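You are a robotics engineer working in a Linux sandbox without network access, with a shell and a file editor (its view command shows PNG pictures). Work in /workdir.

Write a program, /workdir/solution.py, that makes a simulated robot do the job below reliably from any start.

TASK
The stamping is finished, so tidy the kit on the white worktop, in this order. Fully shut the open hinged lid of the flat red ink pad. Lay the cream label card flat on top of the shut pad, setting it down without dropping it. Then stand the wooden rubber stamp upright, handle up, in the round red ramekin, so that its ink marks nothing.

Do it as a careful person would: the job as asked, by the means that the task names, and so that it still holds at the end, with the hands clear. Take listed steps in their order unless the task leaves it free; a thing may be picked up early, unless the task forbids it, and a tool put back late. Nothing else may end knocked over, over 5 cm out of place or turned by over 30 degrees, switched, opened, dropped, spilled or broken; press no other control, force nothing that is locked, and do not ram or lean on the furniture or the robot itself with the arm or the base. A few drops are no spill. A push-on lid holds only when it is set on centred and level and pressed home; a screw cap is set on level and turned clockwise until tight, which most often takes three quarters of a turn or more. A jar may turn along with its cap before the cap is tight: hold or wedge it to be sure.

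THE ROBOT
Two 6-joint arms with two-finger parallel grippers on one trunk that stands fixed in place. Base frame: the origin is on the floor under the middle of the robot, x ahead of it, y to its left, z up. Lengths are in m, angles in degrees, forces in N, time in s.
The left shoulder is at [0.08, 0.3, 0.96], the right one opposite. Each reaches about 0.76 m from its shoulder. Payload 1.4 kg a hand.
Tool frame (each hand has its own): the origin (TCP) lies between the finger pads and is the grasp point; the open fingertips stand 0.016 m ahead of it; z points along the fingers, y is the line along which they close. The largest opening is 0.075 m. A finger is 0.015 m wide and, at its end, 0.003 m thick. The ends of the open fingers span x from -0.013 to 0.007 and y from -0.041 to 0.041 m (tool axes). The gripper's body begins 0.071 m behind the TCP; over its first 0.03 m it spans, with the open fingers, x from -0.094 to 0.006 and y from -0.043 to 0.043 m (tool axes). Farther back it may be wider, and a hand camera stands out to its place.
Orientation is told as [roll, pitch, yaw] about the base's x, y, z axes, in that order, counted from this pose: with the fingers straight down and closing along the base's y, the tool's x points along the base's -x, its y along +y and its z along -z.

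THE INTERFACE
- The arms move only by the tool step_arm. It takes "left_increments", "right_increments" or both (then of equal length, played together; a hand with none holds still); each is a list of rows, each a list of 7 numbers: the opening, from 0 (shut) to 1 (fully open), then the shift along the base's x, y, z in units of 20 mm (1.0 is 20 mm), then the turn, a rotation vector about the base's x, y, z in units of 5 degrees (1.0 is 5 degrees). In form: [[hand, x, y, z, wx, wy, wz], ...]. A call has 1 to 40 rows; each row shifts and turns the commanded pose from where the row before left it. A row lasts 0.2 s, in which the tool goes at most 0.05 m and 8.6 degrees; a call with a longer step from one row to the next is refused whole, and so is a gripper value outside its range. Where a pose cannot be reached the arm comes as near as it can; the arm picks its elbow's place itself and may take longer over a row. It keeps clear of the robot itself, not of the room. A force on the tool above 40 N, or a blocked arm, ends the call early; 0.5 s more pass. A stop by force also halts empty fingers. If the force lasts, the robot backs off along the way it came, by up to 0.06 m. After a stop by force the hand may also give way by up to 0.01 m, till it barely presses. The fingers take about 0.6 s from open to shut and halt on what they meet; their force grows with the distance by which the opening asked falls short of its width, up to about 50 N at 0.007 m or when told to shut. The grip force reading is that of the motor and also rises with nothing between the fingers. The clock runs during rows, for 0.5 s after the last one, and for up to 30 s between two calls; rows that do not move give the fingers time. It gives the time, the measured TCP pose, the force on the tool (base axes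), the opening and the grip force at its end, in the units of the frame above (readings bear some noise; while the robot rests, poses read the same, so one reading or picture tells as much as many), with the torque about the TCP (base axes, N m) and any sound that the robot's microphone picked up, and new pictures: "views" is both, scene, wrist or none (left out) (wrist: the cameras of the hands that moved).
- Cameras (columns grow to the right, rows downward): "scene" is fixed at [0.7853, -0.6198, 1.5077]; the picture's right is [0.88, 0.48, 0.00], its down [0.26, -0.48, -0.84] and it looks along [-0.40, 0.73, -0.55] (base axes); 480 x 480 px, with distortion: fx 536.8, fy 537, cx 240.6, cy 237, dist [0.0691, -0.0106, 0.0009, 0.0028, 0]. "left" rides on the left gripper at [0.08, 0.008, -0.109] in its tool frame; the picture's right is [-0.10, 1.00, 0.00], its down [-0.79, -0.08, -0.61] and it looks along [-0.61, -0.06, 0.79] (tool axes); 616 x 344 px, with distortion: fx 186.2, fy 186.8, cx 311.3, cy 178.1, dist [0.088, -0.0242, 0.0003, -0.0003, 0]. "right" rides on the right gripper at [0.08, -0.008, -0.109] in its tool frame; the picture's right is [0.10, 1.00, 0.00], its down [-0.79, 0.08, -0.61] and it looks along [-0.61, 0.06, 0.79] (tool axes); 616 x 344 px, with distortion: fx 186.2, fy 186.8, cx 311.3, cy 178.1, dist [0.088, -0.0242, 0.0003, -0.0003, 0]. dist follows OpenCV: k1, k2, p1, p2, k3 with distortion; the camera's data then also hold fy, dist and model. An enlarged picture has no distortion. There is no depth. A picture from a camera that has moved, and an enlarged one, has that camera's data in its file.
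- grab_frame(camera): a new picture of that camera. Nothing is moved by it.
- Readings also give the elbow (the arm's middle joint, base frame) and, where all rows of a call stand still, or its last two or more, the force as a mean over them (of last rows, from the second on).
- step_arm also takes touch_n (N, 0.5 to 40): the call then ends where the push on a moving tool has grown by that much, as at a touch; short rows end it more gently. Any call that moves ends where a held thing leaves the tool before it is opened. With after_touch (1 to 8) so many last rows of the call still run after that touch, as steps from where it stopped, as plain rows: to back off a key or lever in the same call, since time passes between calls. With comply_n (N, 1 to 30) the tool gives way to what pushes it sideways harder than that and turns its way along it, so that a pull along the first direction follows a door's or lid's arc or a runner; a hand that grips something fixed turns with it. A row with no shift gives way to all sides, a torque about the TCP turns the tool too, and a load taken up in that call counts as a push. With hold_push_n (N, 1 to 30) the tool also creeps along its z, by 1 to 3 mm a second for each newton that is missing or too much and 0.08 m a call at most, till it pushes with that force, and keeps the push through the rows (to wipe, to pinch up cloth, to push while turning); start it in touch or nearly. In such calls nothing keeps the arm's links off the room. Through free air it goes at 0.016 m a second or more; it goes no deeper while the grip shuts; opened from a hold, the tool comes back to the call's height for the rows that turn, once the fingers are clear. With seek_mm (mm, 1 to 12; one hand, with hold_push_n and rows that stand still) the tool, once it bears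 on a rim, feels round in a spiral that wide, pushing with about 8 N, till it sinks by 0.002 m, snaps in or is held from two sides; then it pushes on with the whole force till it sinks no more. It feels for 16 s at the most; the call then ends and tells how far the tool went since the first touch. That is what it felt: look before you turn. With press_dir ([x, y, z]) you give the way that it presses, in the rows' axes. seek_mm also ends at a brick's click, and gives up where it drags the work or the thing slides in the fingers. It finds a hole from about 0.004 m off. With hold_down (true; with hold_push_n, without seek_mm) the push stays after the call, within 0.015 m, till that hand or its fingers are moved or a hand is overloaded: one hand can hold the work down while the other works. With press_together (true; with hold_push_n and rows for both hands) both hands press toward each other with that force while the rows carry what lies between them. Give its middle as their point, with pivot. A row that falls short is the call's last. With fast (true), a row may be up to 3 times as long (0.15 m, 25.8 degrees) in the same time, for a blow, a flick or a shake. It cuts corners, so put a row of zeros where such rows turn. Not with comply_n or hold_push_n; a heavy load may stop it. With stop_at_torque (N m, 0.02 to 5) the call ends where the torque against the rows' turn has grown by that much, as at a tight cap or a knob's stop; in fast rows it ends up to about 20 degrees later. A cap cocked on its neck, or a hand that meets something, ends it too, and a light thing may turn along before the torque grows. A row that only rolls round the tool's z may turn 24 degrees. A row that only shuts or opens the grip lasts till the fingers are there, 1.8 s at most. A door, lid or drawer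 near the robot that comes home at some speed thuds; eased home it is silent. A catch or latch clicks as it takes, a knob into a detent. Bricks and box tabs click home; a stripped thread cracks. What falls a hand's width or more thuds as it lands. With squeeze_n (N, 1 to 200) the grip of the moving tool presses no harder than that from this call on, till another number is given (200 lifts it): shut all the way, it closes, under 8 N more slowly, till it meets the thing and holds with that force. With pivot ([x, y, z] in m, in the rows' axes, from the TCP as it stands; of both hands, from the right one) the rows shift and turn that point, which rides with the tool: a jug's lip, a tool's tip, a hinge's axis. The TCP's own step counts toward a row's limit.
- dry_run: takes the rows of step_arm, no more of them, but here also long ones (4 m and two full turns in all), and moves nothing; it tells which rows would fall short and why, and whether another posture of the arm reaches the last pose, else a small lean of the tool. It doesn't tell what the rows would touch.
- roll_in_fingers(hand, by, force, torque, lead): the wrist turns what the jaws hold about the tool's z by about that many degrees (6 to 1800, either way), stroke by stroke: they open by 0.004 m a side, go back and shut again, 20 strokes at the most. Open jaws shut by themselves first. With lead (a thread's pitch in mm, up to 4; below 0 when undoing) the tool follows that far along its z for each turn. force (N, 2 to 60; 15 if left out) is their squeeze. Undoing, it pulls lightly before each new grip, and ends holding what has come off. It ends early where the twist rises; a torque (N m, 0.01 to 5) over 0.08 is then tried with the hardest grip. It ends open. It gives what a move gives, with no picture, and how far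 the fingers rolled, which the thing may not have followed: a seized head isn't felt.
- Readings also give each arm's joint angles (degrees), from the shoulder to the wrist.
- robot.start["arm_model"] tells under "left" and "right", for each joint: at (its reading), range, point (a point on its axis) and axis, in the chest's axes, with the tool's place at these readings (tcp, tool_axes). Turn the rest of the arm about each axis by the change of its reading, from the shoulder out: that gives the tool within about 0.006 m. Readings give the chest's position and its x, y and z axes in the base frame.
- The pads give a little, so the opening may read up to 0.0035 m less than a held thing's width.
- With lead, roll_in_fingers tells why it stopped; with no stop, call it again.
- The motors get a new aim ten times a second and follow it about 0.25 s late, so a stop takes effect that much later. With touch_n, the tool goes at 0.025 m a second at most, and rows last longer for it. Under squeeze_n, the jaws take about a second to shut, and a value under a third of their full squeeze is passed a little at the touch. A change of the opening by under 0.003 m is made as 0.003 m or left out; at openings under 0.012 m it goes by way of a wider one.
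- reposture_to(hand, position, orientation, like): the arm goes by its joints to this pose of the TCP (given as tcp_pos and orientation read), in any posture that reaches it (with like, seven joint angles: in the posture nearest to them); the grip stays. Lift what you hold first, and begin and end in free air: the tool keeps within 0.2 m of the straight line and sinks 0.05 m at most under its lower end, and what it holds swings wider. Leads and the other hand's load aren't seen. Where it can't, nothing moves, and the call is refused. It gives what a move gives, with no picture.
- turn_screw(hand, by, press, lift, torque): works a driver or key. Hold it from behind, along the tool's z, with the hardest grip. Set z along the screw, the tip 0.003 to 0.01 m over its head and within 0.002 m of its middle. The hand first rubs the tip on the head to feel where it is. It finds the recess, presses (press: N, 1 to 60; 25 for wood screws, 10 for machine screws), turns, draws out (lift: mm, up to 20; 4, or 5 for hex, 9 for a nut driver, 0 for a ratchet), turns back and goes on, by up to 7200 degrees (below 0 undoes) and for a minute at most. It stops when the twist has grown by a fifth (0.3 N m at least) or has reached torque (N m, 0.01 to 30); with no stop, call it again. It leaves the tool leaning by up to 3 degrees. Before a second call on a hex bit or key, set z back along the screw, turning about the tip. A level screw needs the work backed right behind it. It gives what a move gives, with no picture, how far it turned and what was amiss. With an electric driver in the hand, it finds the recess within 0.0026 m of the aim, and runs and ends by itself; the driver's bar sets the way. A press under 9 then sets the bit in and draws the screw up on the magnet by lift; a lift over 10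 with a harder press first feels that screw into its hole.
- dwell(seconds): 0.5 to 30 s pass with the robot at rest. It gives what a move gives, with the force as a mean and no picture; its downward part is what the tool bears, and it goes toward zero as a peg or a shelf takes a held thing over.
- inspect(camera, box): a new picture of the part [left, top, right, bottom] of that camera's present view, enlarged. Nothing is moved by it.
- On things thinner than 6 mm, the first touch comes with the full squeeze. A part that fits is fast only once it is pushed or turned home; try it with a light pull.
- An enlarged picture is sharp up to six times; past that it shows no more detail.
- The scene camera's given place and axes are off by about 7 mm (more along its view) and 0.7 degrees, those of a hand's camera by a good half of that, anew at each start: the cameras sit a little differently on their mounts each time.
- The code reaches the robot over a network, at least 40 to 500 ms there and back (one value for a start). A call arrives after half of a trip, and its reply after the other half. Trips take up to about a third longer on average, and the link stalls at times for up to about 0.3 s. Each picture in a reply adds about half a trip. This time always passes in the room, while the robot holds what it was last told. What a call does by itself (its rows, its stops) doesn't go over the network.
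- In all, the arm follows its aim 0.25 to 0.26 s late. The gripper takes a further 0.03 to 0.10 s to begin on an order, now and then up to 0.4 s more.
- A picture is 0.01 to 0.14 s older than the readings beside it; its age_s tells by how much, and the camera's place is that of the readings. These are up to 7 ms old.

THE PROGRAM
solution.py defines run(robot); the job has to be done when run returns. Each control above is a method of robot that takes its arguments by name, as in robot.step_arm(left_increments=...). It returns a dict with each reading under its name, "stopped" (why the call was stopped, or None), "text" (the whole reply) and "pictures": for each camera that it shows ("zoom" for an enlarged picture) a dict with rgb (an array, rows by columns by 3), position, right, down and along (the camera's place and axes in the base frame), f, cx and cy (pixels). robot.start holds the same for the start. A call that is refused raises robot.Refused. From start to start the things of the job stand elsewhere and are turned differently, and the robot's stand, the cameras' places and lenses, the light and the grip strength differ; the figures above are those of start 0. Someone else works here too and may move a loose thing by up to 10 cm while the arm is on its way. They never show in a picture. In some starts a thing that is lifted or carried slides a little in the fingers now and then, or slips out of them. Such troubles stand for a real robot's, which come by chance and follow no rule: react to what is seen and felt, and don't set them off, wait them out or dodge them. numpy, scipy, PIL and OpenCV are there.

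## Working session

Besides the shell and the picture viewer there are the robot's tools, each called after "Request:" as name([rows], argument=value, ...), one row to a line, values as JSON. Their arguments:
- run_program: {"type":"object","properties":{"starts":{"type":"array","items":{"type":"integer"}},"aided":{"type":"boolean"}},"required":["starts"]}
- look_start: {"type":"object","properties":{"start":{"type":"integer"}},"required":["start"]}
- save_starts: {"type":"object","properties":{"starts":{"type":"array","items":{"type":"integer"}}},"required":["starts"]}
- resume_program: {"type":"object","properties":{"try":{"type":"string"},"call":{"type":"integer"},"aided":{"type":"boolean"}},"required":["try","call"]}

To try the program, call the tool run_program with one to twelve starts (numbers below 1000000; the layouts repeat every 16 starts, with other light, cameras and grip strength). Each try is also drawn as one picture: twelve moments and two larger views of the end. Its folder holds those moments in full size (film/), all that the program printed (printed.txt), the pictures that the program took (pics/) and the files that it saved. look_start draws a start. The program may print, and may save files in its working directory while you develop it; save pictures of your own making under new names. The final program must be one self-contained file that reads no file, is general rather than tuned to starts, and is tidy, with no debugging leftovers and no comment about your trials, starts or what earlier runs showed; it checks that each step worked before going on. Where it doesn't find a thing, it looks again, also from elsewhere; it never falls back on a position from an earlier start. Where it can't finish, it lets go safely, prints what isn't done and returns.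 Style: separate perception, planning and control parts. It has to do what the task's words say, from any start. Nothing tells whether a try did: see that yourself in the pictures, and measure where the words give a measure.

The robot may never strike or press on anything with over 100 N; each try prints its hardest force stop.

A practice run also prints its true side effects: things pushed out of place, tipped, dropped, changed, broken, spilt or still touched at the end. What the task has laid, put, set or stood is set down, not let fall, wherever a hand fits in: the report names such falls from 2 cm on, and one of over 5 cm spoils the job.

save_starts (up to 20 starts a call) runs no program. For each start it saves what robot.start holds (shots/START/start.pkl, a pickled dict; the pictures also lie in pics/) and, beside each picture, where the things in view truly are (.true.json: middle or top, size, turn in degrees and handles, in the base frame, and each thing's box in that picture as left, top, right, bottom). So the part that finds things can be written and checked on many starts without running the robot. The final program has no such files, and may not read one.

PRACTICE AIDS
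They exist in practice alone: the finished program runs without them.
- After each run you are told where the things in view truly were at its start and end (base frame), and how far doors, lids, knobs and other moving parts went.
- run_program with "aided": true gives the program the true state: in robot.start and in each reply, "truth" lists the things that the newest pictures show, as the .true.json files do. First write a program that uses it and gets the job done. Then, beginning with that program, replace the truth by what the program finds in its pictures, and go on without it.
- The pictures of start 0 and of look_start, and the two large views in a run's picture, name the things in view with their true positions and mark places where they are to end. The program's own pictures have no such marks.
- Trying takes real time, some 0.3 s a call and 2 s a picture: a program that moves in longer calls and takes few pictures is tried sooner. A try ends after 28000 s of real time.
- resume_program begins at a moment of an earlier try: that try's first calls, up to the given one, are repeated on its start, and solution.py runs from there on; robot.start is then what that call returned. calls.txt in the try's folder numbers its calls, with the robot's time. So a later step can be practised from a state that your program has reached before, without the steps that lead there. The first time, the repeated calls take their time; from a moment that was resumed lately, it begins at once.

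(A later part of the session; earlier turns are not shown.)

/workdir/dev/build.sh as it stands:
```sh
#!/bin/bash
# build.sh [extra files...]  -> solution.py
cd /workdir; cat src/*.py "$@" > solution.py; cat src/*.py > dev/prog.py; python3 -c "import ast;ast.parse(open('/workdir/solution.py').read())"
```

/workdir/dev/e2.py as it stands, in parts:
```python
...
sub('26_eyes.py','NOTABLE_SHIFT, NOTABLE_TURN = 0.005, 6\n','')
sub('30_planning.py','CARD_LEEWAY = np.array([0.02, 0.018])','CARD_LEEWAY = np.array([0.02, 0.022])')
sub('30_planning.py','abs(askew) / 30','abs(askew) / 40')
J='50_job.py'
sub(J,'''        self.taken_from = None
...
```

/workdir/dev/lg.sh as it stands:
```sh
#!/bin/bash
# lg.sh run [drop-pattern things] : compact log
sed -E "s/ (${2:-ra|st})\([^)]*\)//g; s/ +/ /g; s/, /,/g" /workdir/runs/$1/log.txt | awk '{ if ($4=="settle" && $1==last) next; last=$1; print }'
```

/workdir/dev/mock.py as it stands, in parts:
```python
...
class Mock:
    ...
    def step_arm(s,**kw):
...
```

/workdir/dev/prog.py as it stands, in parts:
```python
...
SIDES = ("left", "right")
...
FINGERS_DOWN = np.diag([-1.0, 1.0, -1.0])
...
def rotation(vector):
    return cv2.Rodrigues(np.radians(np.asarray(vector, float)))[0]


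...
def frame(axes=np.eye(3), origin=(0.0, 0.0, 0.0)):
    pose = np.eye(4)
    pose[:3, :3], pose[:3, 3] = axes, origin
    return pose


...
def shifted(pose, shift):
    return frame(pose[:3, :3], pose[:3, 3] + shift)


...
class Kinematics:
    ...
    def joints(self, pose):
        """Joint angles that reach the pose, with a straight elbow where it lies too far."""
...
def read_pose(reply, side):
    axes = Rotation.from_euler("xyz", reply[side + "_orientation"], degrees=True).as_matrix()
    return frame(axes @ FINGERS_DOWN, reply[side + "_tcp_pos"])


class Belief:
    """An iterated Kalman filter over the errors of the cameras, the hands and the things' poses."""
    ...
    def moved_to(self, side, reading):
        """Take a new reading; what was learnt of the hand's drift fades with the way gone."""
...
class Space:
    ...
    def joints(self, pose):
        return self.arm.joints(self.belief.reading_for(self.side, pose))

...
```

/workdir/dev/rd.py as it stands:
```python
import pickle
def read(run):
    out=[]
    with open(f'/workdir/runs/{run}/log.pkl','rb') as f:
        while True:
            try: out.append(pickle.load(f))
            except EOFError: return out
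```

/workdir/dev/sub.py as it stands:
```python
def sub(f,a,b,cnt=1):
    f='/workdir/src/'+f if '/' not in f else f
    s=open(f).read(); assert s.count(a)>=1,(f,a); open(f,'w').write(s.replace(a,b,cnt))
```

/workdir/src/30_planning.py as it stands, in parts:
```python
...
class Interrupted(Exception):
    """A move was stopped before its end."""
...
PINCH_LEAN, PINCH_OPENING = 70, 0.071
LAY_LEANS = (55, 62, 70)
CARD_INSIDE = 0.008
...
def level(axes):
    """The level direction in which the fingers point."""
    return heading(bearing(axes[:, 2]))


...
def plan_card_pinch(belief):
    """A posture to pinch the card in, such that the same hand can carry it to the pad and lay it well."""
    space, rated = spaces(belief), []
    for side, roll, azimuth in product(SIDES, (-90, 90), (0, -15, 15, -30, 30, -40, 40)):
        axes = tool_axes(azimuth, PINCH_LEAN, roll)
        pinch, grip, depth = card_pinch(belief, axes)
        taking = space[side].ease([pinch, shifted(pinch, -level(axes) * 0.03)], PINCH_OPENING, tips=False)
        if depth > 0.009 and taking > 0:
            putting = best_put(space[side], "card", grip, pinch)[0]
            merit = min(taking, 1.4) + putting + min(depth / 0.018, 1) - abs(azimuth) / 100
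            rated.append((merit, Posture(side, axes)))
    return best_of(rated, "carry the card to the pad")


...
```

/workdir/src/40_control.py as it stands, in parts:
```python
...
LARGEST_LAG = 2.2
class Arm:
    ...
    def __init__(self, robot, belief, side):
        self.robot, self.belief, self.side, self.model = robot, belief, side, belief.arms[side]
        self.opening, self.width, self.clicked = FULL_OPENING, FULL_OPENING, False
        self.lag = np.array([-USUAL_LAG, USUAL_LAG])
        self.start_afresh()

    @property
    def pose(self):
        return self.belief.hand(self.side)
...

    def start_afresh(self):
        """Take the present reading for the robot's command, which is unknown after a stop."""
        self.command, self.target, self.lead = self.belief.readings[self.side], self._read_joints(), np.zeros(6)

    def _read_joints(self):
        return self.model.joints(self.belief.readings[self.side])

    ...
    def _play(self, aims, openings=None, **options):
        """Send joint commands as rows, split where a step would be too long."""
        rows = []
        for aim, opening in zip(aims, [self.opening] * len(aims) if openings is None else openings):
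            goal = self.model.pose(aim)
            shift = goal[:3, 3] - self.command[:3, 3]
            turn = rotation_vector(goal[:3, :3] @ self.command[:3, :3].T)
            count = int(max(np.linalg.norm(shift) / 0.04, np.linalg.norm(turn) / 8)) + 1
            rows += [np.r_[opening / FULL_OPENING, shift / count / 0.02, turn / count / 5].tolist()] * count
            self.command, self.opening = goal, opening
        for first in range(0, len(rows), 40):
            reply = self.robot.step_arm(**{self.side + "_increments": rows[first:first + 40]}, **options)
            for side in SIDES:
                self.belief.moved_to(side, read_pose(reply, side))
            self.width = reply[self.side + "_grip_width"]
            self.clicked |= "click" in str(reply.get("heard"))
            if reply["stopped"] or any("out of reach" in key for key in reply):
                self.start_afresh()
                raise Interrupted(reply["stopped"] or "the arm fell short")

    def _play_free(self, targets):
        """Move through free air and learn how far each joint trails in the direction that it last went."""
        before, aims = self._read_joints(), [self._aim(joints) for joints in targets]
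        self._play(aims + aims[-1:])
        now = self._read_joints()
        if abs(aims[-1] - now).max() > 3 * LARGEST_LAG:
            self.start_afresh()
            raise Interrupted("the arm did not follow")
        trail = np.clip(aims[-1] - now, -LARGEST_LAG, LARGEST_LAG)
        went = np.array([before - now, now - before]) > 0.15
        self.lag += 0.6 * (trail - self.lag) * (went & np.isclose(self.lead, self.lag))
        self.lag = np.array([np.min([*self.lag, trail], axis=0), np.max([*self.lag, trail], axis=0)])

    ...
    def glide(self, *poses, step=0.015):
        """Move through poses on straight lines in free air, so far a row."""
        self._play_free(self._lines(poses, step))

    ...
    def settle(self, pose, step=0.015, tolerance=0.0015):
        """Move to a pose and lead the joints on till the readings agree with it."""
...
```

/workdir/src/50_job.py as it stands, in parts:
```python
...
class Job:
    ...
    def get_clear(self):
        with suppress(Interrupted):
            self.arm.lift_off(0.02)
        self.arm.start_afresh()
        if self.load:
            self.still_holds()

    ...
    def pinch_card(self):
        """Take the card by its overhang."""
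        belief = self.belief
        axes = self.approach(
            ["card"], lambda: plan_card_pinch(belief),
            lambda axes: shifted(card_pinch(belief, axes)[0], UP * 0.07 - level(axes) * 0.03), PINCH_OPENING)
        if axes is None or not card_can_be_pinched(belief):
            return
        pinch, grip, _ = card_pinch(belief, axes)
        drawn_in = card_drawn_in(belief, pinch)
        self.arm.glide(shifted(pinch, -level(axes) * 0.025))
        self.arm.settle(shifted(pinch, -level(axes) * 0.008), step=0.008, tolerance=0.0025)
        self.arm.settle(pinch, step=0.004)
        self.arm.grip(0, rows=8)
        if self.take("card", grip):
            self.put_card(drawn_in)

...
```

```bash
cd /workdir/dev; ./lg.sh 020_start223 'ra|st|pa' | sed -n '/== pinch_card 78/,/== drag_card 206/p' | sed 's/ lid-*0.0//; s/ want//; s/ moved/ m/' | cut -c1-105 | head -78
```

```text
== pinch_card 78
 v079 sc saw prsc- m E ca(385,-46,0,y82,t0) e374
 v080 ri saw --s-- m E ca(385,-46,0,y82,t0) e374
 82 107s l grip tip[343,-46,80] err[-2.1,0.2,-5.5] w71.4 T ca(389,-47,1,y-99,t0)
 82 107s l travel tip[343,-46,80] err[-2.1,0.2,-5.5] w71.4 T ca(389,-47,1,y-99,t0)
 v083 le saw ---c- c m E ca(384,-45,0,y82,t0) e374
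 84 109s l glide tip[346,-42,12] err[-4.3,3.2,-4.8] w71.4 T ca(389,-47,1,y-99,t0)
 85 110s l glide tip[366,-41,16] err[-1.4,3.6,-0.8] w71.4 T ca(389,-47,1,y-99,t0)
 90 115s l settle tip[366,-44,15] err[-1.6,0.9,-1.6] w71.4 T ca(389,-47,1,y-99,t0)
 91 117s l glide tip[374,-42,13] err[-1.4,3.3,-3.7] w71.4 T ca(389,-47,1,y-99,t0)
 96 122s l settle tip[375,-42,15] err[-0.6,2.7,-1.6] w71.4 T ca(389,-47,1,y-99,t0)
 97 125s l grip tip[376,-44,18] err[0.8,1.0,1.5] w0.6 T ca(396,-47,12,y-97,t20)
== put_card 97
 98 127s l glide tip[402,-40,38] err[-3.6,5.1,-9.2] w0.6 T ca(421,-44,30,y-97,t21)
 99 131s l glide tip[558,136,68] err[-2.9,0.9,8.9] w0.0 T ca(522,-1,1,y-116,t180)
 100 132s l grip tip[558,137,67] err[-2.9,1.5,8.0] w45.2 T ca(522,-1,1,y-116,t180)
 101 135s l glide tip[508,166,152] err[-6.9,4.2,11.7] w45.2 T ca(522,-1,1,y-116,t180)
 v102 le saw p---- c m E ca(569,130,0,y52,t0) e374
 v103 sc saw ----- c m E ca(569,130,0,y52,t0) e374
 v104 ri saw -rsc- c m E ca(518,5,-0,y65,t0) e374
== drag_card 104
 v105 sc saw -rs-- m E ca(518,5,-0,y65,t0) e374
 v106 ri saw prsc- m p E ca(518,5,-0,y65,t0) e374
 107 138s l grip tip[510,164,146] err[-5.2,3.5,5.9] w0.0 T ca(522,-1,1,y-116,t180)
 108 142s l travel tip[528,9,54] err[-2.9,6.8,-0.6] w0.0 T ca(522,-1,1,y-116,t180)
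 v109 le saw p--c- c m E ca(517,4,0,y65,t0) e374
 110 144s l glide tip[534,0,6] err[1.6,-1.3,-5.0] w0.0 T ca(526,-3,1,y-116,t180)
 114 148s l settle tip[531,2,12] err[-1.5,0.8,1.4] w0.0 T ca(525,-2,1,y-116,t180)
 115 149s l press tip[530,2,3] err[-2.6,-0.1,-1.9] w0.0 T ca(525,-2,1,y-116,t180)
 v116 le saw ---c- c m E ca(517,4,0,y65,t0) e374
 119 156s l slide tip[395,1,6] err[7.9,-2.7,-0.6] w0.0 T ca(401,-2,1,y-116,t180)
 120 158s l glide tip[394,1,54] err[-0.9,-0.5,-2.0] w0.0 T ca(400,-1,1,y-116,t180)
 v121 le saw p--c- c m E ca(395,1,0,y64,t0) e374
== drag_card 121
 v122 sc saw prsc- m E ca(394,1,0,y64,t0) e374
 v123 ri saw p-sc- m E ca(394,2,0,y64,t0) e374
 124 161s l travel tip[411,-2,54] err[1.4,-0.8,-1.3] w0.0 T ca(400,-1,1,y-116,t180)
 v125 le saw p--c- c m E ca(395,1,0,y64,t0) e374
 126 163s l glide tip[409,-1,7] err[-0.9,0.3,-3.9] w0.0 T ca(400,-2,1,y-116,t180)
 129 166s l settle tip[410,-2,13] err[-0.0,-0.8,2.3] w0.0 T ca(400,-2,1,y-116,t180)
 130 167s l press tip[408,-1,4] err[-1.9,-0.0,-1.5] w0.0 T ca(400,-2,1,y-116,t180)
 v131 le saw p--c- c m E ca(394,1,0,y64,t0) e374
 134 171s l slide tip[397,-2,7] err[7.1,-0.5,-0.3] w0.0 T ca(391,1,1,y-115,t180)
 135 173s l glide tip[395,-2,55] err[-1.5,-0.3,-1.6] w0.0 T ca(390,1,1,y-115,t180)
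 v136 le saw p--c- c m E ca(384,2,0,y65,t0) e374
== pinch_card 136
 v137 sc saw prsc- m E ca(384,3,0,y65,t0) e374
 v138 ri saw p-sc- m E ca(384,4,0,y65,t0) e373
== get_clear 139
 140 181s l glide tip[344,-8,110] err[2.2,-2.7,0.7] w0.0 T ca(390,1,1,y-115,t180)
== pinch_card 140
 v141 sc saw prsc- m E ca(384,4,0,y65,t0) e373
 v142 ri saw prs-- m E ca(384,4,0,y65,t0) e373
 144 186s l grip tip[347,-6,103] err[0.8,1.2,10.3] w71.3 T ca(390,1,1,y-115,t180)
 144 186s l travel tip[347,-6,103] err[0.8,1.2,10.3] w71.3 T ca(390,1,1,y-115,t180)
 v145 le saw p--c- c m E ca(384,4,0,y65,t0) e373
 146 188s l glide tip[354,-2,33] err[2.9,2.6,10.2] w71.3 T ca(389,1,3,y-115,t167)
 147 190s l glide tip[369,0,29] err[1.6,1.0,5.7] w71.3 T ca(316,14,-666,y-69,t19)
 !! 148 thud None
 148 190s l settle tip[368,0,25] err[0.5,0.2,1.9] w71.3 T ca(429,18,-910,y-1,t0)
 149 192s l glide tip[376,2,23] err[1.1,0.6,-0.3] w71.3 T ca(429,18,-910,y-1,t0)
 150 194s l grip tip[375,3,21] err[-0.5,1.8,-1.7] w0.0 T ca(429,18,-910,y-1,t0)
 151 196s l grip tip[376,2,26] err[1.3,0.2,2.9] w45.2 T ca(429,18,-910,y-1,t0)
 152 198s l glide tip[324,-12,89] err[1.7,0.6,3.4] w45.3 T ca(429,18,-910,y-1,t0)
 v153 le saw p---- c m E ca(390,8,0,y67,t0) e373
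 v154 sc saw ----- c m E ca(390,8,0,y67,t0) e373
 v155 ri saw prs-- c m E ca(390,8,0,y67,t0) e373
 157 204s l grip tip[350,266,205] err[1.1,-2.3,8.9] w75.0 T ca(429,18,-910,y-1,t0)
 157 204s l travel tip[350,266,205] err[1.1,-2.3,8.9] w75.0 T ca(429,18,-910,y-1,t0)
 v158 le saw prs-- c m E ca(390,8,0,y67,t0) e373
 v159 le saw p---- c m E ca(390,8,0,y67,t0) e373
 v160 sc saw ----- c m E ca(390,8,0,y67,t0) e373
 v161 ri saw prs-- c m E ca(390,8,0,y67,t0) e373
 162 210s l travel tip[476,131,166] err[4.2,-4.0,-12.3] w75.0 T ca(429,18,-910,y-1,t0)
 v163 le saw p---e c m E ca(390,8,0,y67,t0) e373
 v164 le saw ----e c m E ca(390,8,0,y67,t0) e373
 v165 sc saw ----- c m E ca(390,8,0,y67,t0) e373
 v166 ri saw prs-- c m E ca(390,8,0,y67,t0) lid-0.1 e373
```

```bash
cd /workdir/dev; export OMP_NUM_THREADS=1 OPENBLAS_NUM_THREADS=1; python3 - <<'E'
from rp import *
import glob,os
def track(run,show=()):
    L=[e for e in read(run) if e[0]!='before']; st=L[0][2]; b=Belief(st); cmd={s:read_pose(st,s) for s in SIDES}; worst=[]
    for n,(k,kw,rep) in enumerate(L):
        if k!='step_arm': continue
        s='left' if 'left_increments' in kw else 'right'
        for r in kw[s+'_increments']: cmd[s]=frame(rotation(np.array(r[4:])*5)@cmd[s][:3,:3],cmd[s][:3,3]+np.array(r[1:4])*.02)
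        d=b.arms[s].joints(cmd[s])-b.arms[s].joints(read_pose(rep,s))
        if n in show: print(n,len(kw[s+'_increments']),'cmd',b.arms[s].joints(cmd[s]).round(0),'diff',d.round(1),rep['stopped'],[k for k in rep if 'reach' in k or 'note' in k],rep[s+'_joint angles'],rep[s+'_contact_force'])
        if rep['stopped']: cmd[s]=read_pose(rep,s)
    return b
b=track('020_start223',(134,135,139,140,143,144,146,147,148))
print(b.arms['left'].low.round(),b.arms['left'].high.round())
L=[e for e in read('020_start223') if e[0]!='before']
print(L[139][2]['text'][:900])
print([ (n,e[2]['stopped']) for n,e in enumerate(L) if e[2].get('stopped')])
E
```

```text
134 2 cmd [-43.  12.  97.  33.   1.   3.] diff [-0.1  0.   1.5  4.7 -0.7  0.5] None [] [43.2, 12.3, 0.0, 109.2, 14.6, 91.7, 2.5] [4.1, -2.2, 3.8]
135 8 cmd [-43.   9.  86.  39.   2.   2.] diff [ 0.4 -1.2 -1.  -0.3 -0.4 -0. ] None [] [43.5, 10.0, 0.0, 100.6, 25.8, 92.1, 2.5] [1.0, 1.2, -2.4]
139 13 cmd [-72.  31.  69.  67.  70.  -9.] diff [ 0.5 -2.2  2.7 -7.   0.3 -6.4] None [] [72.6, 33.0, 0.0, 79.7, 60.4, 159.6, -2.8] [-0.7, -1.5, 1.1]
140 4 cmd [-72.  29.  64.  71.  70.  -9.] diff [ 0.6 -3.5  2.1 -6.2  0.3 -6. ] None [] [72.4, 32.4, 0.0, 75.9, 63.3, 159.6, -3.4] [-0.7, 0.4, -1.3]
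143 3 cmd [-71.  26.  72.  59.  70. -16.] diff [ 0.8 -3.1  2.5 -6.1 -0.1 -5.8] None [] [72.2, 28.8, 0.0, 83.3, 51.8, 160.0, -10.2] [-1.3, -5.6, 0.7]
144 3 cmd [-71.  27.  72.  61.  70. -15.] diff [ 0.7 -2.2  2.5 -6.  -0.1 -5.8] None [] [72.1, 28.9, 0.0, 83.3, 52.8, 159.9, -9.4] [0.6, 1.4, -0.1]
146 6 cmd [-70.  32.  82.  45.  69. -16.] diff [ 0.8 -1.8  3.2 -6.7 -0.7 -6. ] None [] [70.7, 33.6, 0.0, 92.7, 38.2, 159.6, -10.1] [-0.5, 0.2, 1.4]
147 4 cmd [-68.  30.  84.  39.  68. -22.] diff [ 0.8 -2.9  2.6 -5.7 -1.3 -5.3] None [] [68.7, 33.3, 0.0, 95.0, 30.6, 159.1, -16.9] [-0.1, -4.4, 0.1]
148 2 cmd [-68.  33.  83.  40.  68. -22.] diff [ 0.6 -1.2  1.7 -4.8 -1.1 -4.5] None [] [68.8, 33.7, 0.0, 95.0, 30.8, 158.7, -17.0] [-0.8, 3.5, 0.7]
[-173.  -88.   12.  -74.  -88. -118.] [148. 118. 161. 102.  88. 118.]
time_s: 179.4
left_tcp_pos: [0.3247, -0.0203, 1.0078]
left_orientation: [69.7, -4.2, -73.6]
left_contact_force: [-0.7, -1.5, 1.1]
left_moment: [-0.03, 0.1, 0.04]
left_grip_width: 0.0
left_gripper_force: 44.7
left_joint angles: [72.6, 33.0, 0.0, 79.7, 60.4, 159.6, -2.8]
left_elbow: [0.109, 0.1439, 1.1811]
right_tcp_pos: [0.3044, -0.2034, 1.1759]
right_orientation: [-1.0, -46.3, 31.3]
right_contact_force: [0.0, -0.2, 0.1]
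right_moment: [0.0, -0.02, 0.01]
right_grip_width: 0.075
right_gripper_force: 0.1
right_joint angles: [17.4, -19.7, 0.0, 82.3, 71.8, 81.0, -9.7]
right_elbow: [-0.0059, -0.321, 1.2089]
left joints allow a turn about the tool's z of: [120.0, -120.0]
chest position: [-0.0, 0.0001, 0.96]
chest axes: [[1.0, 0.0, 0.0], [0.0, 1.0, 0.0], [0.0, 0.0, 1.0]]
stops so far: 1, the hardest at 40 N
[(48, 'stopped in row 4 (left hand): the force on the tool passed its limit at 40 N (the readings are from after the stop); the commanded pose is now the measured one')]
```

```bash
cd /workdir/dev; cat > x_sync.py <<'E'

def run(robot):
    def show(tag,r): print(tag,[r.get(k) for k in('left_tcp_pos','left_orientation','stopped')],[k for k in r if not k.startswith(('left_','right_','chest'))])
    r=robot.step_arm(left_increments=[[1,-.5,0,2,0,-1,0]]*5+[[1,0,0,0,0,0,0]]*3); show('up',r)
    r=robot.dry_run(left_increments=[[1,0,0,0,0,0,0]]); print('DRY',r['text'][:400],list(r))
    r=robot.dry_run(left_increments=[[1,40,0,0,0,0,0]]); print('DRY',r['text'][:600])
    r=robot.step_arm(left_increments=[[1,0,0,0,0,0,0]]*2); show('still',r); t=r['time_s']
    r=robot.reposture_to(hand='left',position=[0.254,0.3,1.086],orientation=[0,-25,0],like=r['left_joint angles']); show('rep',r); print(r['time_s']-t,r['text'][:200])
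    r=robot.step_arm(left_increments=[[1,0,0,0,0,0,0]]*3); show('still',r)
    r=robot.dry_run(left_increments=[[1,40,0,0,0,0,0]]); print('DRY',r['text'][:600])
E
./build.sh dev/x_sync.py
```

```text
(no output)
```

Request:
run_program(starts=[0], aided=true)

```text
start 0: the program ran to its end; ended at 5 s after 7 calls; force stops 0; side effects: none; picture: runs/021_start0/film.png
truly, at the start (base frame, m): ink pad lid middle [0.642, 0.049, 0.955], turned to 92.2 degrees (shut 0.0, open 180.0); label card middle [0.424, 0.064, 0.911], turned 127.0 degrees; ink pad middle [0.659, 0.089, 0.917], turned 157.0 degrees; rubber stamp middle [0.426, 0.255, 0.949], turned -152.0 degrees; ramekin middle [0.627, 0.289, 0.933], turned -110.0 degrees; sponge middle [0.54, -0.395, 0.926]; dish cloth middle [0.536, -0.181, 0.911], its own corners [[0.381, -0.022, 0.911], [0.378, -0.325, 0.911], [0.682, -0.333, 0.911], [0.684, -0.031, 0.911]], 100% lying open; top drawer middle [0.624, 0.117, 0.786], slid to 0.0 (shut 0.0, open 0.475); second drawer middle [0.624, 0.117, 0.641], slid to 0.0 (shut 0.0, open 0.475)
truly, at the end (base frame, m): ink pad lid middle [0.642, 0.049, 0.955], turned to 92.2 degrees (shut 0.0, open 180.0); label card middle [0.424, 0.064, 0.911], turned 127.0 degrees; ink pad middle [0.659, 0.089, 0.917], turned 157.0 degrees; rubber stamp middle [0.426, 0.255, 0.949], turned -152.0 degrees; ramekin middle [0.627, 0.289, 0.933], turned -110.0 degrees; sponge middle [0.54, -0.395, 0.926]; dish cloth middle [0.536, -0.181, 0.911], its own corners [[0.381, -0.022, 0.911], [0.378, -0.325, 0.911], [0.682, -0.333, 0.911], [0.684, -0.031, 0.911]], 100% lying open
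truly, parts that move: ink pad lid turns from 0 (shut) to 180 (open) degrees: 92.2 at the start, 92.2 to 92.2 on the way, 92.2 at the end; top drawer slides from 0 (shut) to 475 (open) mm: 0 at the start, 0 to 0 on the way, 0 at the end; second drawer slides from 0 (shut) to 475 (open) mm: 0 at the start, 0 to 0 on the way, 0 at the end
up [[0.2543, 0.3003, 1.0877], [-0.2, -24.5, -0.1], None] ['stopped', 'text', 'time_s', "left joints allow a turn about the tool's z of", 'truth', 'pictures']
DRY every row is in reach ['stopped', 'text', 'every row is in reach', 'truth', 'pictures']
DRY left hand would fall short: row 1 (row 1: joint 4 at its end (1 is at the shoulder); short by 0.55 m and 0.0 degrees; no clear posture reaches the last pose from here)
still [[0.2543, 0.3003, 1.0877], [-0.2, -24.6, -0.1], None] ['stopped', 'text', 'time_s', "left joints allow a turn about the tool's z of", 'truth', 'pictures']
rep [[0.2549, 0.2998, 1.0868], [0.0, -25.0, -0.3], None] ['stopped', 'text', 'time_s', 'truth', 'pictures']
0.7999999999999998 time_s: 4.0
left_tcp_pos: [0.2549, 0.2998, 1.0868]
left_orientation: [0.0, -25.0, -0.3]
left_contact_force: [1.6, 0.9, 1.7]
left_moment: [0.03, 0.04, 0.02]
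left_grip_width: 0.0749
left_gripper_force: 
still [[0.2549, 0.2998, 1.0867], [0.0, -25.0, -0.3], None] ['stopped', 'text', 'time_s', "left joints allow a turn about the tool's z of", 'truth', 'pictures']
DRY left hand would fall short: row 1 (row 1: joint 4 at its end (1 is at the shoulder); short by 0.547 m and 0.0 degrees; no clear posture reaches the last pose from here)
```

```bash
cd /workdir/dev; export OMP_NUM_THREADS=1 OPENBLAS_NUM_THREADS=1; python3 - <<'E'
from sub import sub
sub('40_control.py','''        if abs(aims[-1] - now).max() > 3 * LARGEST_LAG:
            self.start_afresh()
            raise Interrupted("the arm did not follow")
''','')
sub('40_control.py','''        self.start_afresh()

    @property
    def pose''','''        self.reply = robot.start
        self._start_afresh()

    @property
    def pose''')
sub('40_control.py','''    def start_afresh(self):
        """Take the present reading for the robot's command, which is unknown after a stop."""
        self.command, self.target, self.lead = self.belief.readings[self.side], self._read_joints(), np.zeros(6)
''','''    def _start_afresh(self):
        """Take the present reading for the robot's command, which is not known at first or after a stop."""
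        self.command, self.target, self.lead = self.belief.readings[self.side], self._read_joints(), np.zeros(6)
        self.command_known = False

    def _restate_command(self):
        """Give the robot the command outright, so that later rows start from a known pose."""
        orientation = Rotation.from_matrix(self.command[:3, :3] @ FINGERS_DOWN).as_euler("xyz", degrees=True)
        with suppress(self.robot.Refused):
            self._take_reply(self.robot.reposture_to(
                hand=self.side, position=self.command[:3, 3].tolist(), orientation=orientation.tolist(),
                like=self.reply[self.side + "_joint angles"]))
            self.command_known = True

    def _take_reply(self, reply):
        for side in SIDES:
            self.belief.moved_to(side, read_pose(reply, side))
        self.reply, self.width = reply, reply[self.side + "_grip_width"]
        self.clicked |= "click" in str(reply.get("heard"))
        if reply["stopped"] or any("out of reach" in key for key in reply):
            self._start_afresh()
            raise Interrupted(reply["stopped"] or "the arm fell short")
''')
s=open('/workdir/src/40_control.py').read()
a=s.index('            reply = self.robot.step_arm('); b=s.index('    def _play_free')
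s=s[:a]+'''            self._take_reply(self.robot.step_arm(**{self.side + "_increments": rows[first:first + 40]}, **options))

'''+s[b:]
open('/workdir/src/40_control.py','w').write(s)
sub('40_control.py','''        self._play(aims + aims[-1:])
        now =''','''        self._play(aims + aims[-1:])
        if not self.command_known:
            return self._restate_command()
        now =''')
sub('50_job.py','''        self.arm.start_afresh()
''','')
sub('50_job.py','''UP * 0.07 - level(axes) * 0.03), PINCH_OPENING)''','''UP * 0.07 - level(axes) * STAND_OFF), PINCH_OPENING)''')
sub('50_job.py','''        self.arm.glide(shifted(pinch, -level(axes) * 0.025))
''','''        self.arm.settle(shifted(pinch, -level(axes) * STAND_OFF), tolerance=0.005)
''')
sub('30_planning.py','''shifted(pinch, -level(axes) * 0.03)], PINCH_OPENING''','''shifted(pinch, -level(axes) * STAND_OFF)], PINCH_OPENING''')
sub('30_planning.py','''LAY_LEANS =''','''STAND_OFF = 0.038  # how far short of the pinch the lower finger sinks past the card's overhang
LAY_LEANS =''')
E
./build.sh dev/hook.py; grep -n "def step_arm\|def __init__\|def inspect\|def reply\|def _" mock.py | head; (python3 mc.py card 48 0 -v > /tmp/a.txt; tail -17 /tmp/a.txt | cut -c1-60) &
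./lg.sh 020_start231 'pa|ca' | sed -n '/== put_stamp 87/,$p' | sed 's/ lid-*0.0//; s/ want//; s/ moved/ m/; s/ ra([^)]*)//; s/ e3..//' | cut -c1-105 | head -64; wait
```

```text
11:    def __init__(s,n,events=None):
15:    def step_arm(s,**kw):
64:    def inspect(s,camera,box): return {'pictures':{'zoom':s.picture(camera,box)}}
== put_stamp 87
 88 137s l glide tip[489,329,112] err[-2.4,-0.3,-2.2] w29.8 T st(475,326,66,y156,t1)
 89 142s l glide tip[629,324,118] err[-0.6,-1.1,4.4] w0.0 T st(646,272,-15,y-100,t151)
 90 144s l grip tip[629,324,118] err[-0.1,-0.7,4.2] w44.8 T st(646,272,-15,y-100,t151)
 91 146s l glide tip[587,323,199] err[0.2,0.7,-1.6] w44.8 T st(646,272,-15,y-100,t151)
 v092 sc saw ----- s m E st(617,324,0,y158,t0)
 v093 ri saw -r-c- s m E st(617,324,0,y158,t0)
 95 151s l grip tip[345,268,198] err[-3.5,0.0,1.5] w74.8 T st(646,272,-15,y-100,t151)
 95 151s l travel tip[345,268,198] err[-3.5,0.0,1.5] w74.8 T st(646,272,-15,y-100,t151)
 v096 le saw pr-c- s m E st(617,324,0,y158,t0)
 v097 le saw -r--- s m E st(617,324,0,y158,t0)
 v098 sc saw ----- s m E st(617,324,0,y158,t0)
 v099 ri saw -r-c- s m E st(617,324,0,y158,t0)
 100 157s l travel tip[473,133,178] err[2.5,-3.2,-1.4] w74.8 T st(646,272,-15,y-100,t151)
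 v101 le saw p--ce s m E st(617,324,0,y158,t0)
 v102 sc saw ----- s m E st(617,324,0,y158,t0)
 v103 ri saw -r-c- s m E st(617,324,0,y158,t0)
 104 165s l travel tip[482,258,187] err[0.1,-0.7,7.4] w74.8 T st(646,272,-15,y-100,t151)
 v105 le saw -r--- s m E st(617,324,0,y158,t0)
 v106 le saw -r--- s m E st(617,324,0,y158,t0)
 v107 sc saw ----- s m E st(617,324,0,y158,t0)
 v108 ri saw -r-c- s m E st(617,324,0,y158,t0)
 109 170s l travel tip[322,308,265] err[-0.2,-0.4,5.5] w74.8 T st(646,272,-15,y-100,t151)
 110 172s r travel tip[337,-34,176] err[-0.6,-1.1,-1.4] w75.0 T st(646,272,-15,y-100,t151)
 v111 ri saw pr-c- s m E st(617,324,0,y158,t0)
 v112 ri saw -r--- s m E st(617,324,0,y158,t0)
 v113 sc saw ----- s m E st(617,324,0,y158,t0)
 v114 le saw -r--- s m E st(617,324,0,y158,t0)
 115 178s r travel tip[439,31,167] err[-0.1,1.8,-2.7] w75.0 T st(646,272,-15,y-100,t151)
 v116 ri saw -r-ce s m E st(617,324,0,y158,t0)
 v117 ri saw -r--- s m E st(617,324,0,y158,t0)
 v118 sc saw ----- s m E st(617,324,0,y158,t0)
 v119 le saw -r--- s m E st(617,324,0,y158,t0)
 120 183s r travel tip[312,-194,264] err[0.8,-0.6,4.6] w75.0 T st(646,272,-15,y-100,t151)
 121 186s l travel tip[531,198,155] err[-0.7,1.2,-4.4] w74.8 T st(646,272,-15,y-100,t151)
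 v122 le saw pr-c- s m E st(617,324,0,y158,t0)
 v123 le saw pr-c- s m E st(617,324,0,y158,t0)
 v124 sc saw ----- s m E st(617,324,0,y158,t0)
 v125 ri saw -r-c- s m E st(617,324,0,y158,t0)
log('==',name,_P.n); _P.marks.append(f'{name.split(chr(95))[0]}{_P.n}'); return f(self,*a,**k)
 ~^^^^^^^^^^^^^
 File "solution.py",line 2014,in put_stamp
 goal = self.bring("ramekin",arm.pose)
 File "solution.py",line 2154,in _b
 return _bring(self,target,start)
 File "solution.py",line 1820,in bring
 if not self.still_holds():
 ~~~~~~~~~~~~~~~~^^
 File "solution.py",line 1809,in still_holds
 self.find(name)
 ~~~~~~~~~^^^^^^
 File "solution.py",line 1761,in find
 raise Failed("lost sight of the " + " and the ".join(names))
<run_path>.Failed: lost sight of the stamp

 126 191s l travel tip[321,308,260] err[-0.1,-0.2,1.9] w74.8 T st(646,272,-15,y-100,t151)
 127 192s l travel tip[320,308,260] err[-1.3,-0.7,0.9] w74.8 T st(646,272,-15,y-100,t151)
 128 193s r travel tip[312,-194,260] err[2.2,0.3,1.2] w75.0 T st(646,272,-15,y-100,t151)
 v129 sc saw pr-c- prsce m E st(617,324,0,y158,t0)
 v130 le saw pr-c- prsce m E st(617,324,0,y158,t0)
 v131 ri saw pr-c- prsce m E st(617,324,0,y158,t0)
 132 196s l travel tip[349,267,196] err[0.4,-1.0,-0.6] w74.8 T st(646,272,-15,y-100,t151)
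 v133 le saw pr-c- prsce m E st(617,324,0,y158,t0)
 134 201s l travel tip[470,135,177] err[-0.8,-0.6,-1.3] w74.8 T st(646,272,-15,y-100,t151)
32 0 pa(661,91,y157) l r az0 l70 r90
33 1 pa(601,57,y90) l l az0 l70 r-90
34 2 pa(422,144,y109) ll l az0 l70 r-90
35 3 pa(494,116,y106) rl l az0 l70 r-90
36 4 pa(634,17,y85) l l az15 l70 r-90
37 5 pa(526,177,y-142) ll r az-15 l70 r90
38 6 pa(615,105,y-109) rl l az0 l70 r-90
39 7 pa(547,28,y-88) l l az30 l70 r-90
40 8 pa(591,341,y-14) l l az-15 l70 r-90
41 9 pa(521,123,y174) ll l az15 l70 r-90
42 10 pa(610,146,y-8) l l az-15 l70 r90
43 11 pa(427,115,y-103) rl l az15 l70 r-90
44 12 pa(604,-39,y-160) l l az15 l70 r-90
45 13 pa(423,205,y-4) ll r az0 l70 r90
46 14 pa(615,72,y177) l l az15 l70 r-90
47 15 pa(571,125,y51) l l az0 l70 r-90
card failed 0 of 48 2.6s each
```

```bash
cd /workdir; wc -l src/*.py dev/*.py
```

```text
    22 src/00_head.py
   157 src/10_geometry.py
   143 src/20_shapes.py
   236 src/22_view.py
   229 src/24_belief.py
   177 src/26_eyes.py
   501 src/30_planning.py
   168 src/40_control.py
   447 src/50_job.py
    18 dev/b2.py
    39 dev/base.py
    72 dev/bundle.py
    26 dev/cardcol.py
    76 dev/core0.py
    19 dev/creep.py
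    61 dev/data.py
    15 dev/drags.py
    71 dev/e1.py
   160 dev/e2.py
    54 dev/ev.py
    21 dev/fing.py
    52 dev/fing2.py
    27 dev/fr.py
    15 dev/fr2.py
    77 dev/hook.py
    38 dev/hs.py
    25 dev/hull.py
    17 dev/hull2.py
    28 dev/kin.py
    44 dev/kin2.py
    30 dev/layouts.py
    41 dev/mc.py
    70 dev/mock.py
     4 dev/only_stamp.py
    27 dev/p1.py
    20 dev/p2.py
  2080 dev/prog.py
    21 dev/q1.py
    17 dev/q2.py
    13 dev/r1.py
     7 dev/rd.py
    49 dev/rp.py
    13 dev/sheet.py
    15 dev/slips.py
     3 dev/sub.py
    17 dev/t1.py
     7 dev/t2.py
    13 dev/t3.py
    86 dev/t4.py
    16 dev/t5.py
    27 dev/t6.py
    29 dev/vis.py
    20 dev/x_drag.py
    19 dev/x_drop.py
    10 dev/x_sync.py
  5689 total
```

```bash
cd /workdir; cat src/00_head.py src/40_control.py
```

```text
"""Shut the ink pad, lay the label card on it and stand the rubber stamp in the ramekin.

Perception fits the outlines of simple solids to the pictures and fuses the fits in one Kalman
filter, which also learns how far the hands and cameras are from where they are read. Planning
picks arm, posture and way by reach and clearance. Control plays poses on the soft arms and
corrects them by the readings. The job does the three steps and looks at the result of each.

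Poses are 4 x 4 matrices. Places are in the worktop frame: the base frame's axes, with z counted
from the worktop. Lengths are in m and angles in degrees; a twist is a small pose change as a
rotation vector in degrees followed by a shift in mm.
"""
from collections import Counter
from contextlib import suppress
from dataclasses import dataclass
from functools import lru_cache
from itertools import product

import cv2
import numpy as np
from scipy.linalg import block_diag
from scipy.spatial.transform import Rotation

# ======================================================================================
# Control
# ======================================================================================

JOINT_STIFFNESS = np.array([80, 80, 80, 10, 10, 10])  # N m per radian
USUAL_LAG = np.array([0.2, 0.55, 0.5, 0.4, 0.3, 0.3])  # degrees that a moving joint trails its command
LARGEST_LAG = 2.2


class Arm:
    """Moves one soft arm: it leads each joint by the lag that it has shown and by the load that it is to bear."""

    def __init__(self, robot, belief, side):
        self.robot, self.belief, self.side, self.model = robot, belief, side, belief.arms[side]
        self.opening, self.width, self.clicked = FULL_OPENING, FULL_OPENING, False
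        self.lag = np.array([-USUAL_LAG, USUAL_LAG])
        self.reply = robot.start
        self._start_afresh()

    @property
    def pose(self):
        return self.belief.hand(self.side)

    @property
    def tip(self):
        return apply(self.pose, TIP)

    @property
    def aimed(self):
        return self.belief.hand(self.side, self.model.pose(self.target))

    def _start_afresh(self):
        """Take the present reading for the robot's command, which is not known at first or after a stop."""
        self.command, self.target, self.lead = self.belief.readings[self.side], self._read_joints(), np.zeros(6)
        self.command_known = False

    def _restate_command(self):
        """Give the robot the command outright, so that later rows start from a known pose."""
        orientation = Rotation.from_matrix(self.command[:3, :3] @ FINGERS_DOWN).as_euler("xyz", degrees=True)
        with suppress(self.robot.Refused):
            self._take_reply(self.robot.reposture_to(
                hand=self.side, position=self.command[:3, 3].tolist(), orientation=orientation.tolist(),
                like=self.reply[self.side + "_joint angles"]))
            self.command_known = True

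    def _take_reply(self, reply):
        for side in SIDES:
            self.belief.moved_to(side, read_pose(reply, side))
        self.reply, self.width = reply, reply[self.side + "_grip_width"]
        self.clicked |= "click" in str(reply.get("heard"))
        if reply["stopped"] or any("out of reach" in key for key in reply):
            self._start_afresh()
            raise Interrupted(reply["stopped"] or "the arm fell short")

    def _read_joints(self):
        return self.model.joints(self.belief.readings[self.side])

    def _joints_for(self, pose):
        return self.model.joints(self.belief.reading_for(self.side, pose))

    def _aim(self, joints, push=0.0):
        """The joint command that brings the arm to these angles with the tips pushing down so hard."""
        self.lead = np.clip(self.lead + 2 * (joints - self.target), *self.lag)
        self.target = joints
        tool, points, ways = self.model.chain(joints)
        torques = (np.cross(apply(tool, TIP) - points, -UP * push) * ways).sum(1)
        aim = joints + self.lead + np.degrees(torques / JOINT_STIFFNESS)
        return np.clip(aim, self.model.low - (0, 0, 6, 0, 0, 0) + 1, self.model.high - 1)

    def _play(self, aims, openings=None, **options):
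        """Send joint commands as rows, split where a step would be too long."""
        rows = []
        for aim, opening in zip(aims, [self.opening] * len(aims) if openings is None else openings):
            goal = self.model.pose(aim)
            shift = goal[:3, 3] - self.command[:3, 3]
            turn = rotation_vector(goal[:3, :3] @ self.command[:3, :3].T)
            count = int(max(np.linalg.norm(shift) / 0.04, np.linalg.norm(turn) / 8)) + 1
            rows += [np.r_[opening / FULL_OPENING, shift / count / 0.02, turn / count / 5].tolist()] * count
            self.command, self.opening = goal, opening
        for first in range(0, len(rows), 40):
            self._take_reply(self.robot.step_arm(**{self.side + "_increments": rows[first:first + 40]}, **options))

    def _play_free(self, targets):
        """Move through free air and learn how far each joint trails in the direction that it last went."""
        before, aims = self._read_joints(), [self._aim(joints) for joints in targets]
        self._play(aims + aims[-1:])
        if not self.command_known:
            return self._restate_command()
        now = self._read_joints()
        trail = np.clip(aims[-1] - now, -LARGEST_LAG, LARGEST_LAG)
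        went = np.array([before - now, now - before]) > 0.15
        self.lag += 0.6 * (trail - self.lag) * (went & np.isclose(self.lead, self.lag))
        self.lag = np.array([np.min([*self.lag, trail], axis=0), np.max([*self.lag, trail], axis=0)])

    def _line(self, start, goal, step):
        distance, turn = gap_between(start, goal)
        count = int(max(distance / step, turn / min(7, 400 * step))) + 1
        return [self._joints_for(between(start, goal, k / count)) for k in range(1, count + 1)]

    def _lines(self, poses, step):
        return [joints for ends in zip([self.aimed, *poses], poses) for joints in self._line(*ends, step)]

    def travel(self, goal, opening):
        """Take the empty hand to a pose through free air; the fingers shut before the way or open after it."""
        if opening < self.opening:
            self.grip(opening)
        targets = [self.target]
        for waypoint in Space(self.belief, self.side).way(goal, self.opening):
            distance, turn = gap_between(self.model.pose(targets[-1]), self.model.pose(waypoint))
            count = int(max(distance / 0.03, turn / 7, abs(waypoint - targets[-1]).max() / 6)) + 1
            targets += list(np.linspace(targets[-1], waypoint, count + 1)[1:])
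        self._play_free(targets[1:])
        if opening > self.opening:
            self.grip(opening)

    def glide(self, *poses, step=0.015):
        """Move through poses on straight lines in free air, so far a row."""
        self._play_free(self._lines(poses, step))

    def brush(self, *poses, step=0.006):
        """Move through poses on straight lines where the hand may touch something."""
        aims = [self._aim(joints) for joints in self._lines(poses, step)]
        self._play(aims + aims[-1:])

    def settle(self, pose, step=0.015, tolerance=0.0015):
        """Move to a pose and lead the joints on till the readings agree with it."""
        self.glide(pose, step=step)
        for _ in range(5):
            distance, turn = gap_between(self.pose, pose)
            if distance < tolerance and turn < 0.8:
                break
            error = self.target - self._read_joints()
            self.lead = np.select([error < -0.06, error > 0.06], list(self.lag), self.lead)
            self._play_free([self.target])

    def grip(self, opening, rows=1, toward=None, **options):
        """Open or shut the fingers over so many rows, moving toward a pose meanwhile if one is given."""
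        start, shares = self.aimed, np.r_[np.linspace(0, 1, rows + 1)[1:], 1, 1]
        aims = [self._aim(self.target if toward is None else self._joints_for(between(start, toward, share)))
                for share in shares]
        self._play(aims, np.interp(shares, (0, 1), (min(self.opening, self.width), opening)), **options)

    def wait(self, seconds):
        self._play([self._aim(self.target)] * int(seconds * 5))

    def press(self, pose, force):
        """Bring the fingertips to a pose close by and push down there."""
        joints = self._joints_for(pose)
        self._play([self._aim(joints, force * share) for share in (0.4, 0.8, 1, 1)])

    def slide(self, shift, force, tolerance=0.0015):
        """Draw the pressing fingertips along a level shift; returns how far they went."""
        start, wanted = self.tip, shift
        for _ in range(6):
            aims = [self._aim(joints, force) for joints in self._lines([shifted(self.aimed, wanted)], 0.008)]
            self._play(aims + aims[-1:])
            wanted = (start + shift - self.tip) * (1, 1, 0)
            if np.linalg.norm(wanted) < tolerance:
                break
            wanted *= min(0.8, 0.02 / np.linalg.norm(wanted))
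        return (self.tip - start) * (1, 1, 0)

    def lift_off(self, height):
        """Take the load off without moving the fingertips, then raise them."""
        self.target, self.lead = self._read_joints(), np.zeros(6)
        self.glide(shifted(self.pose, UP * height), step=0.01)
```

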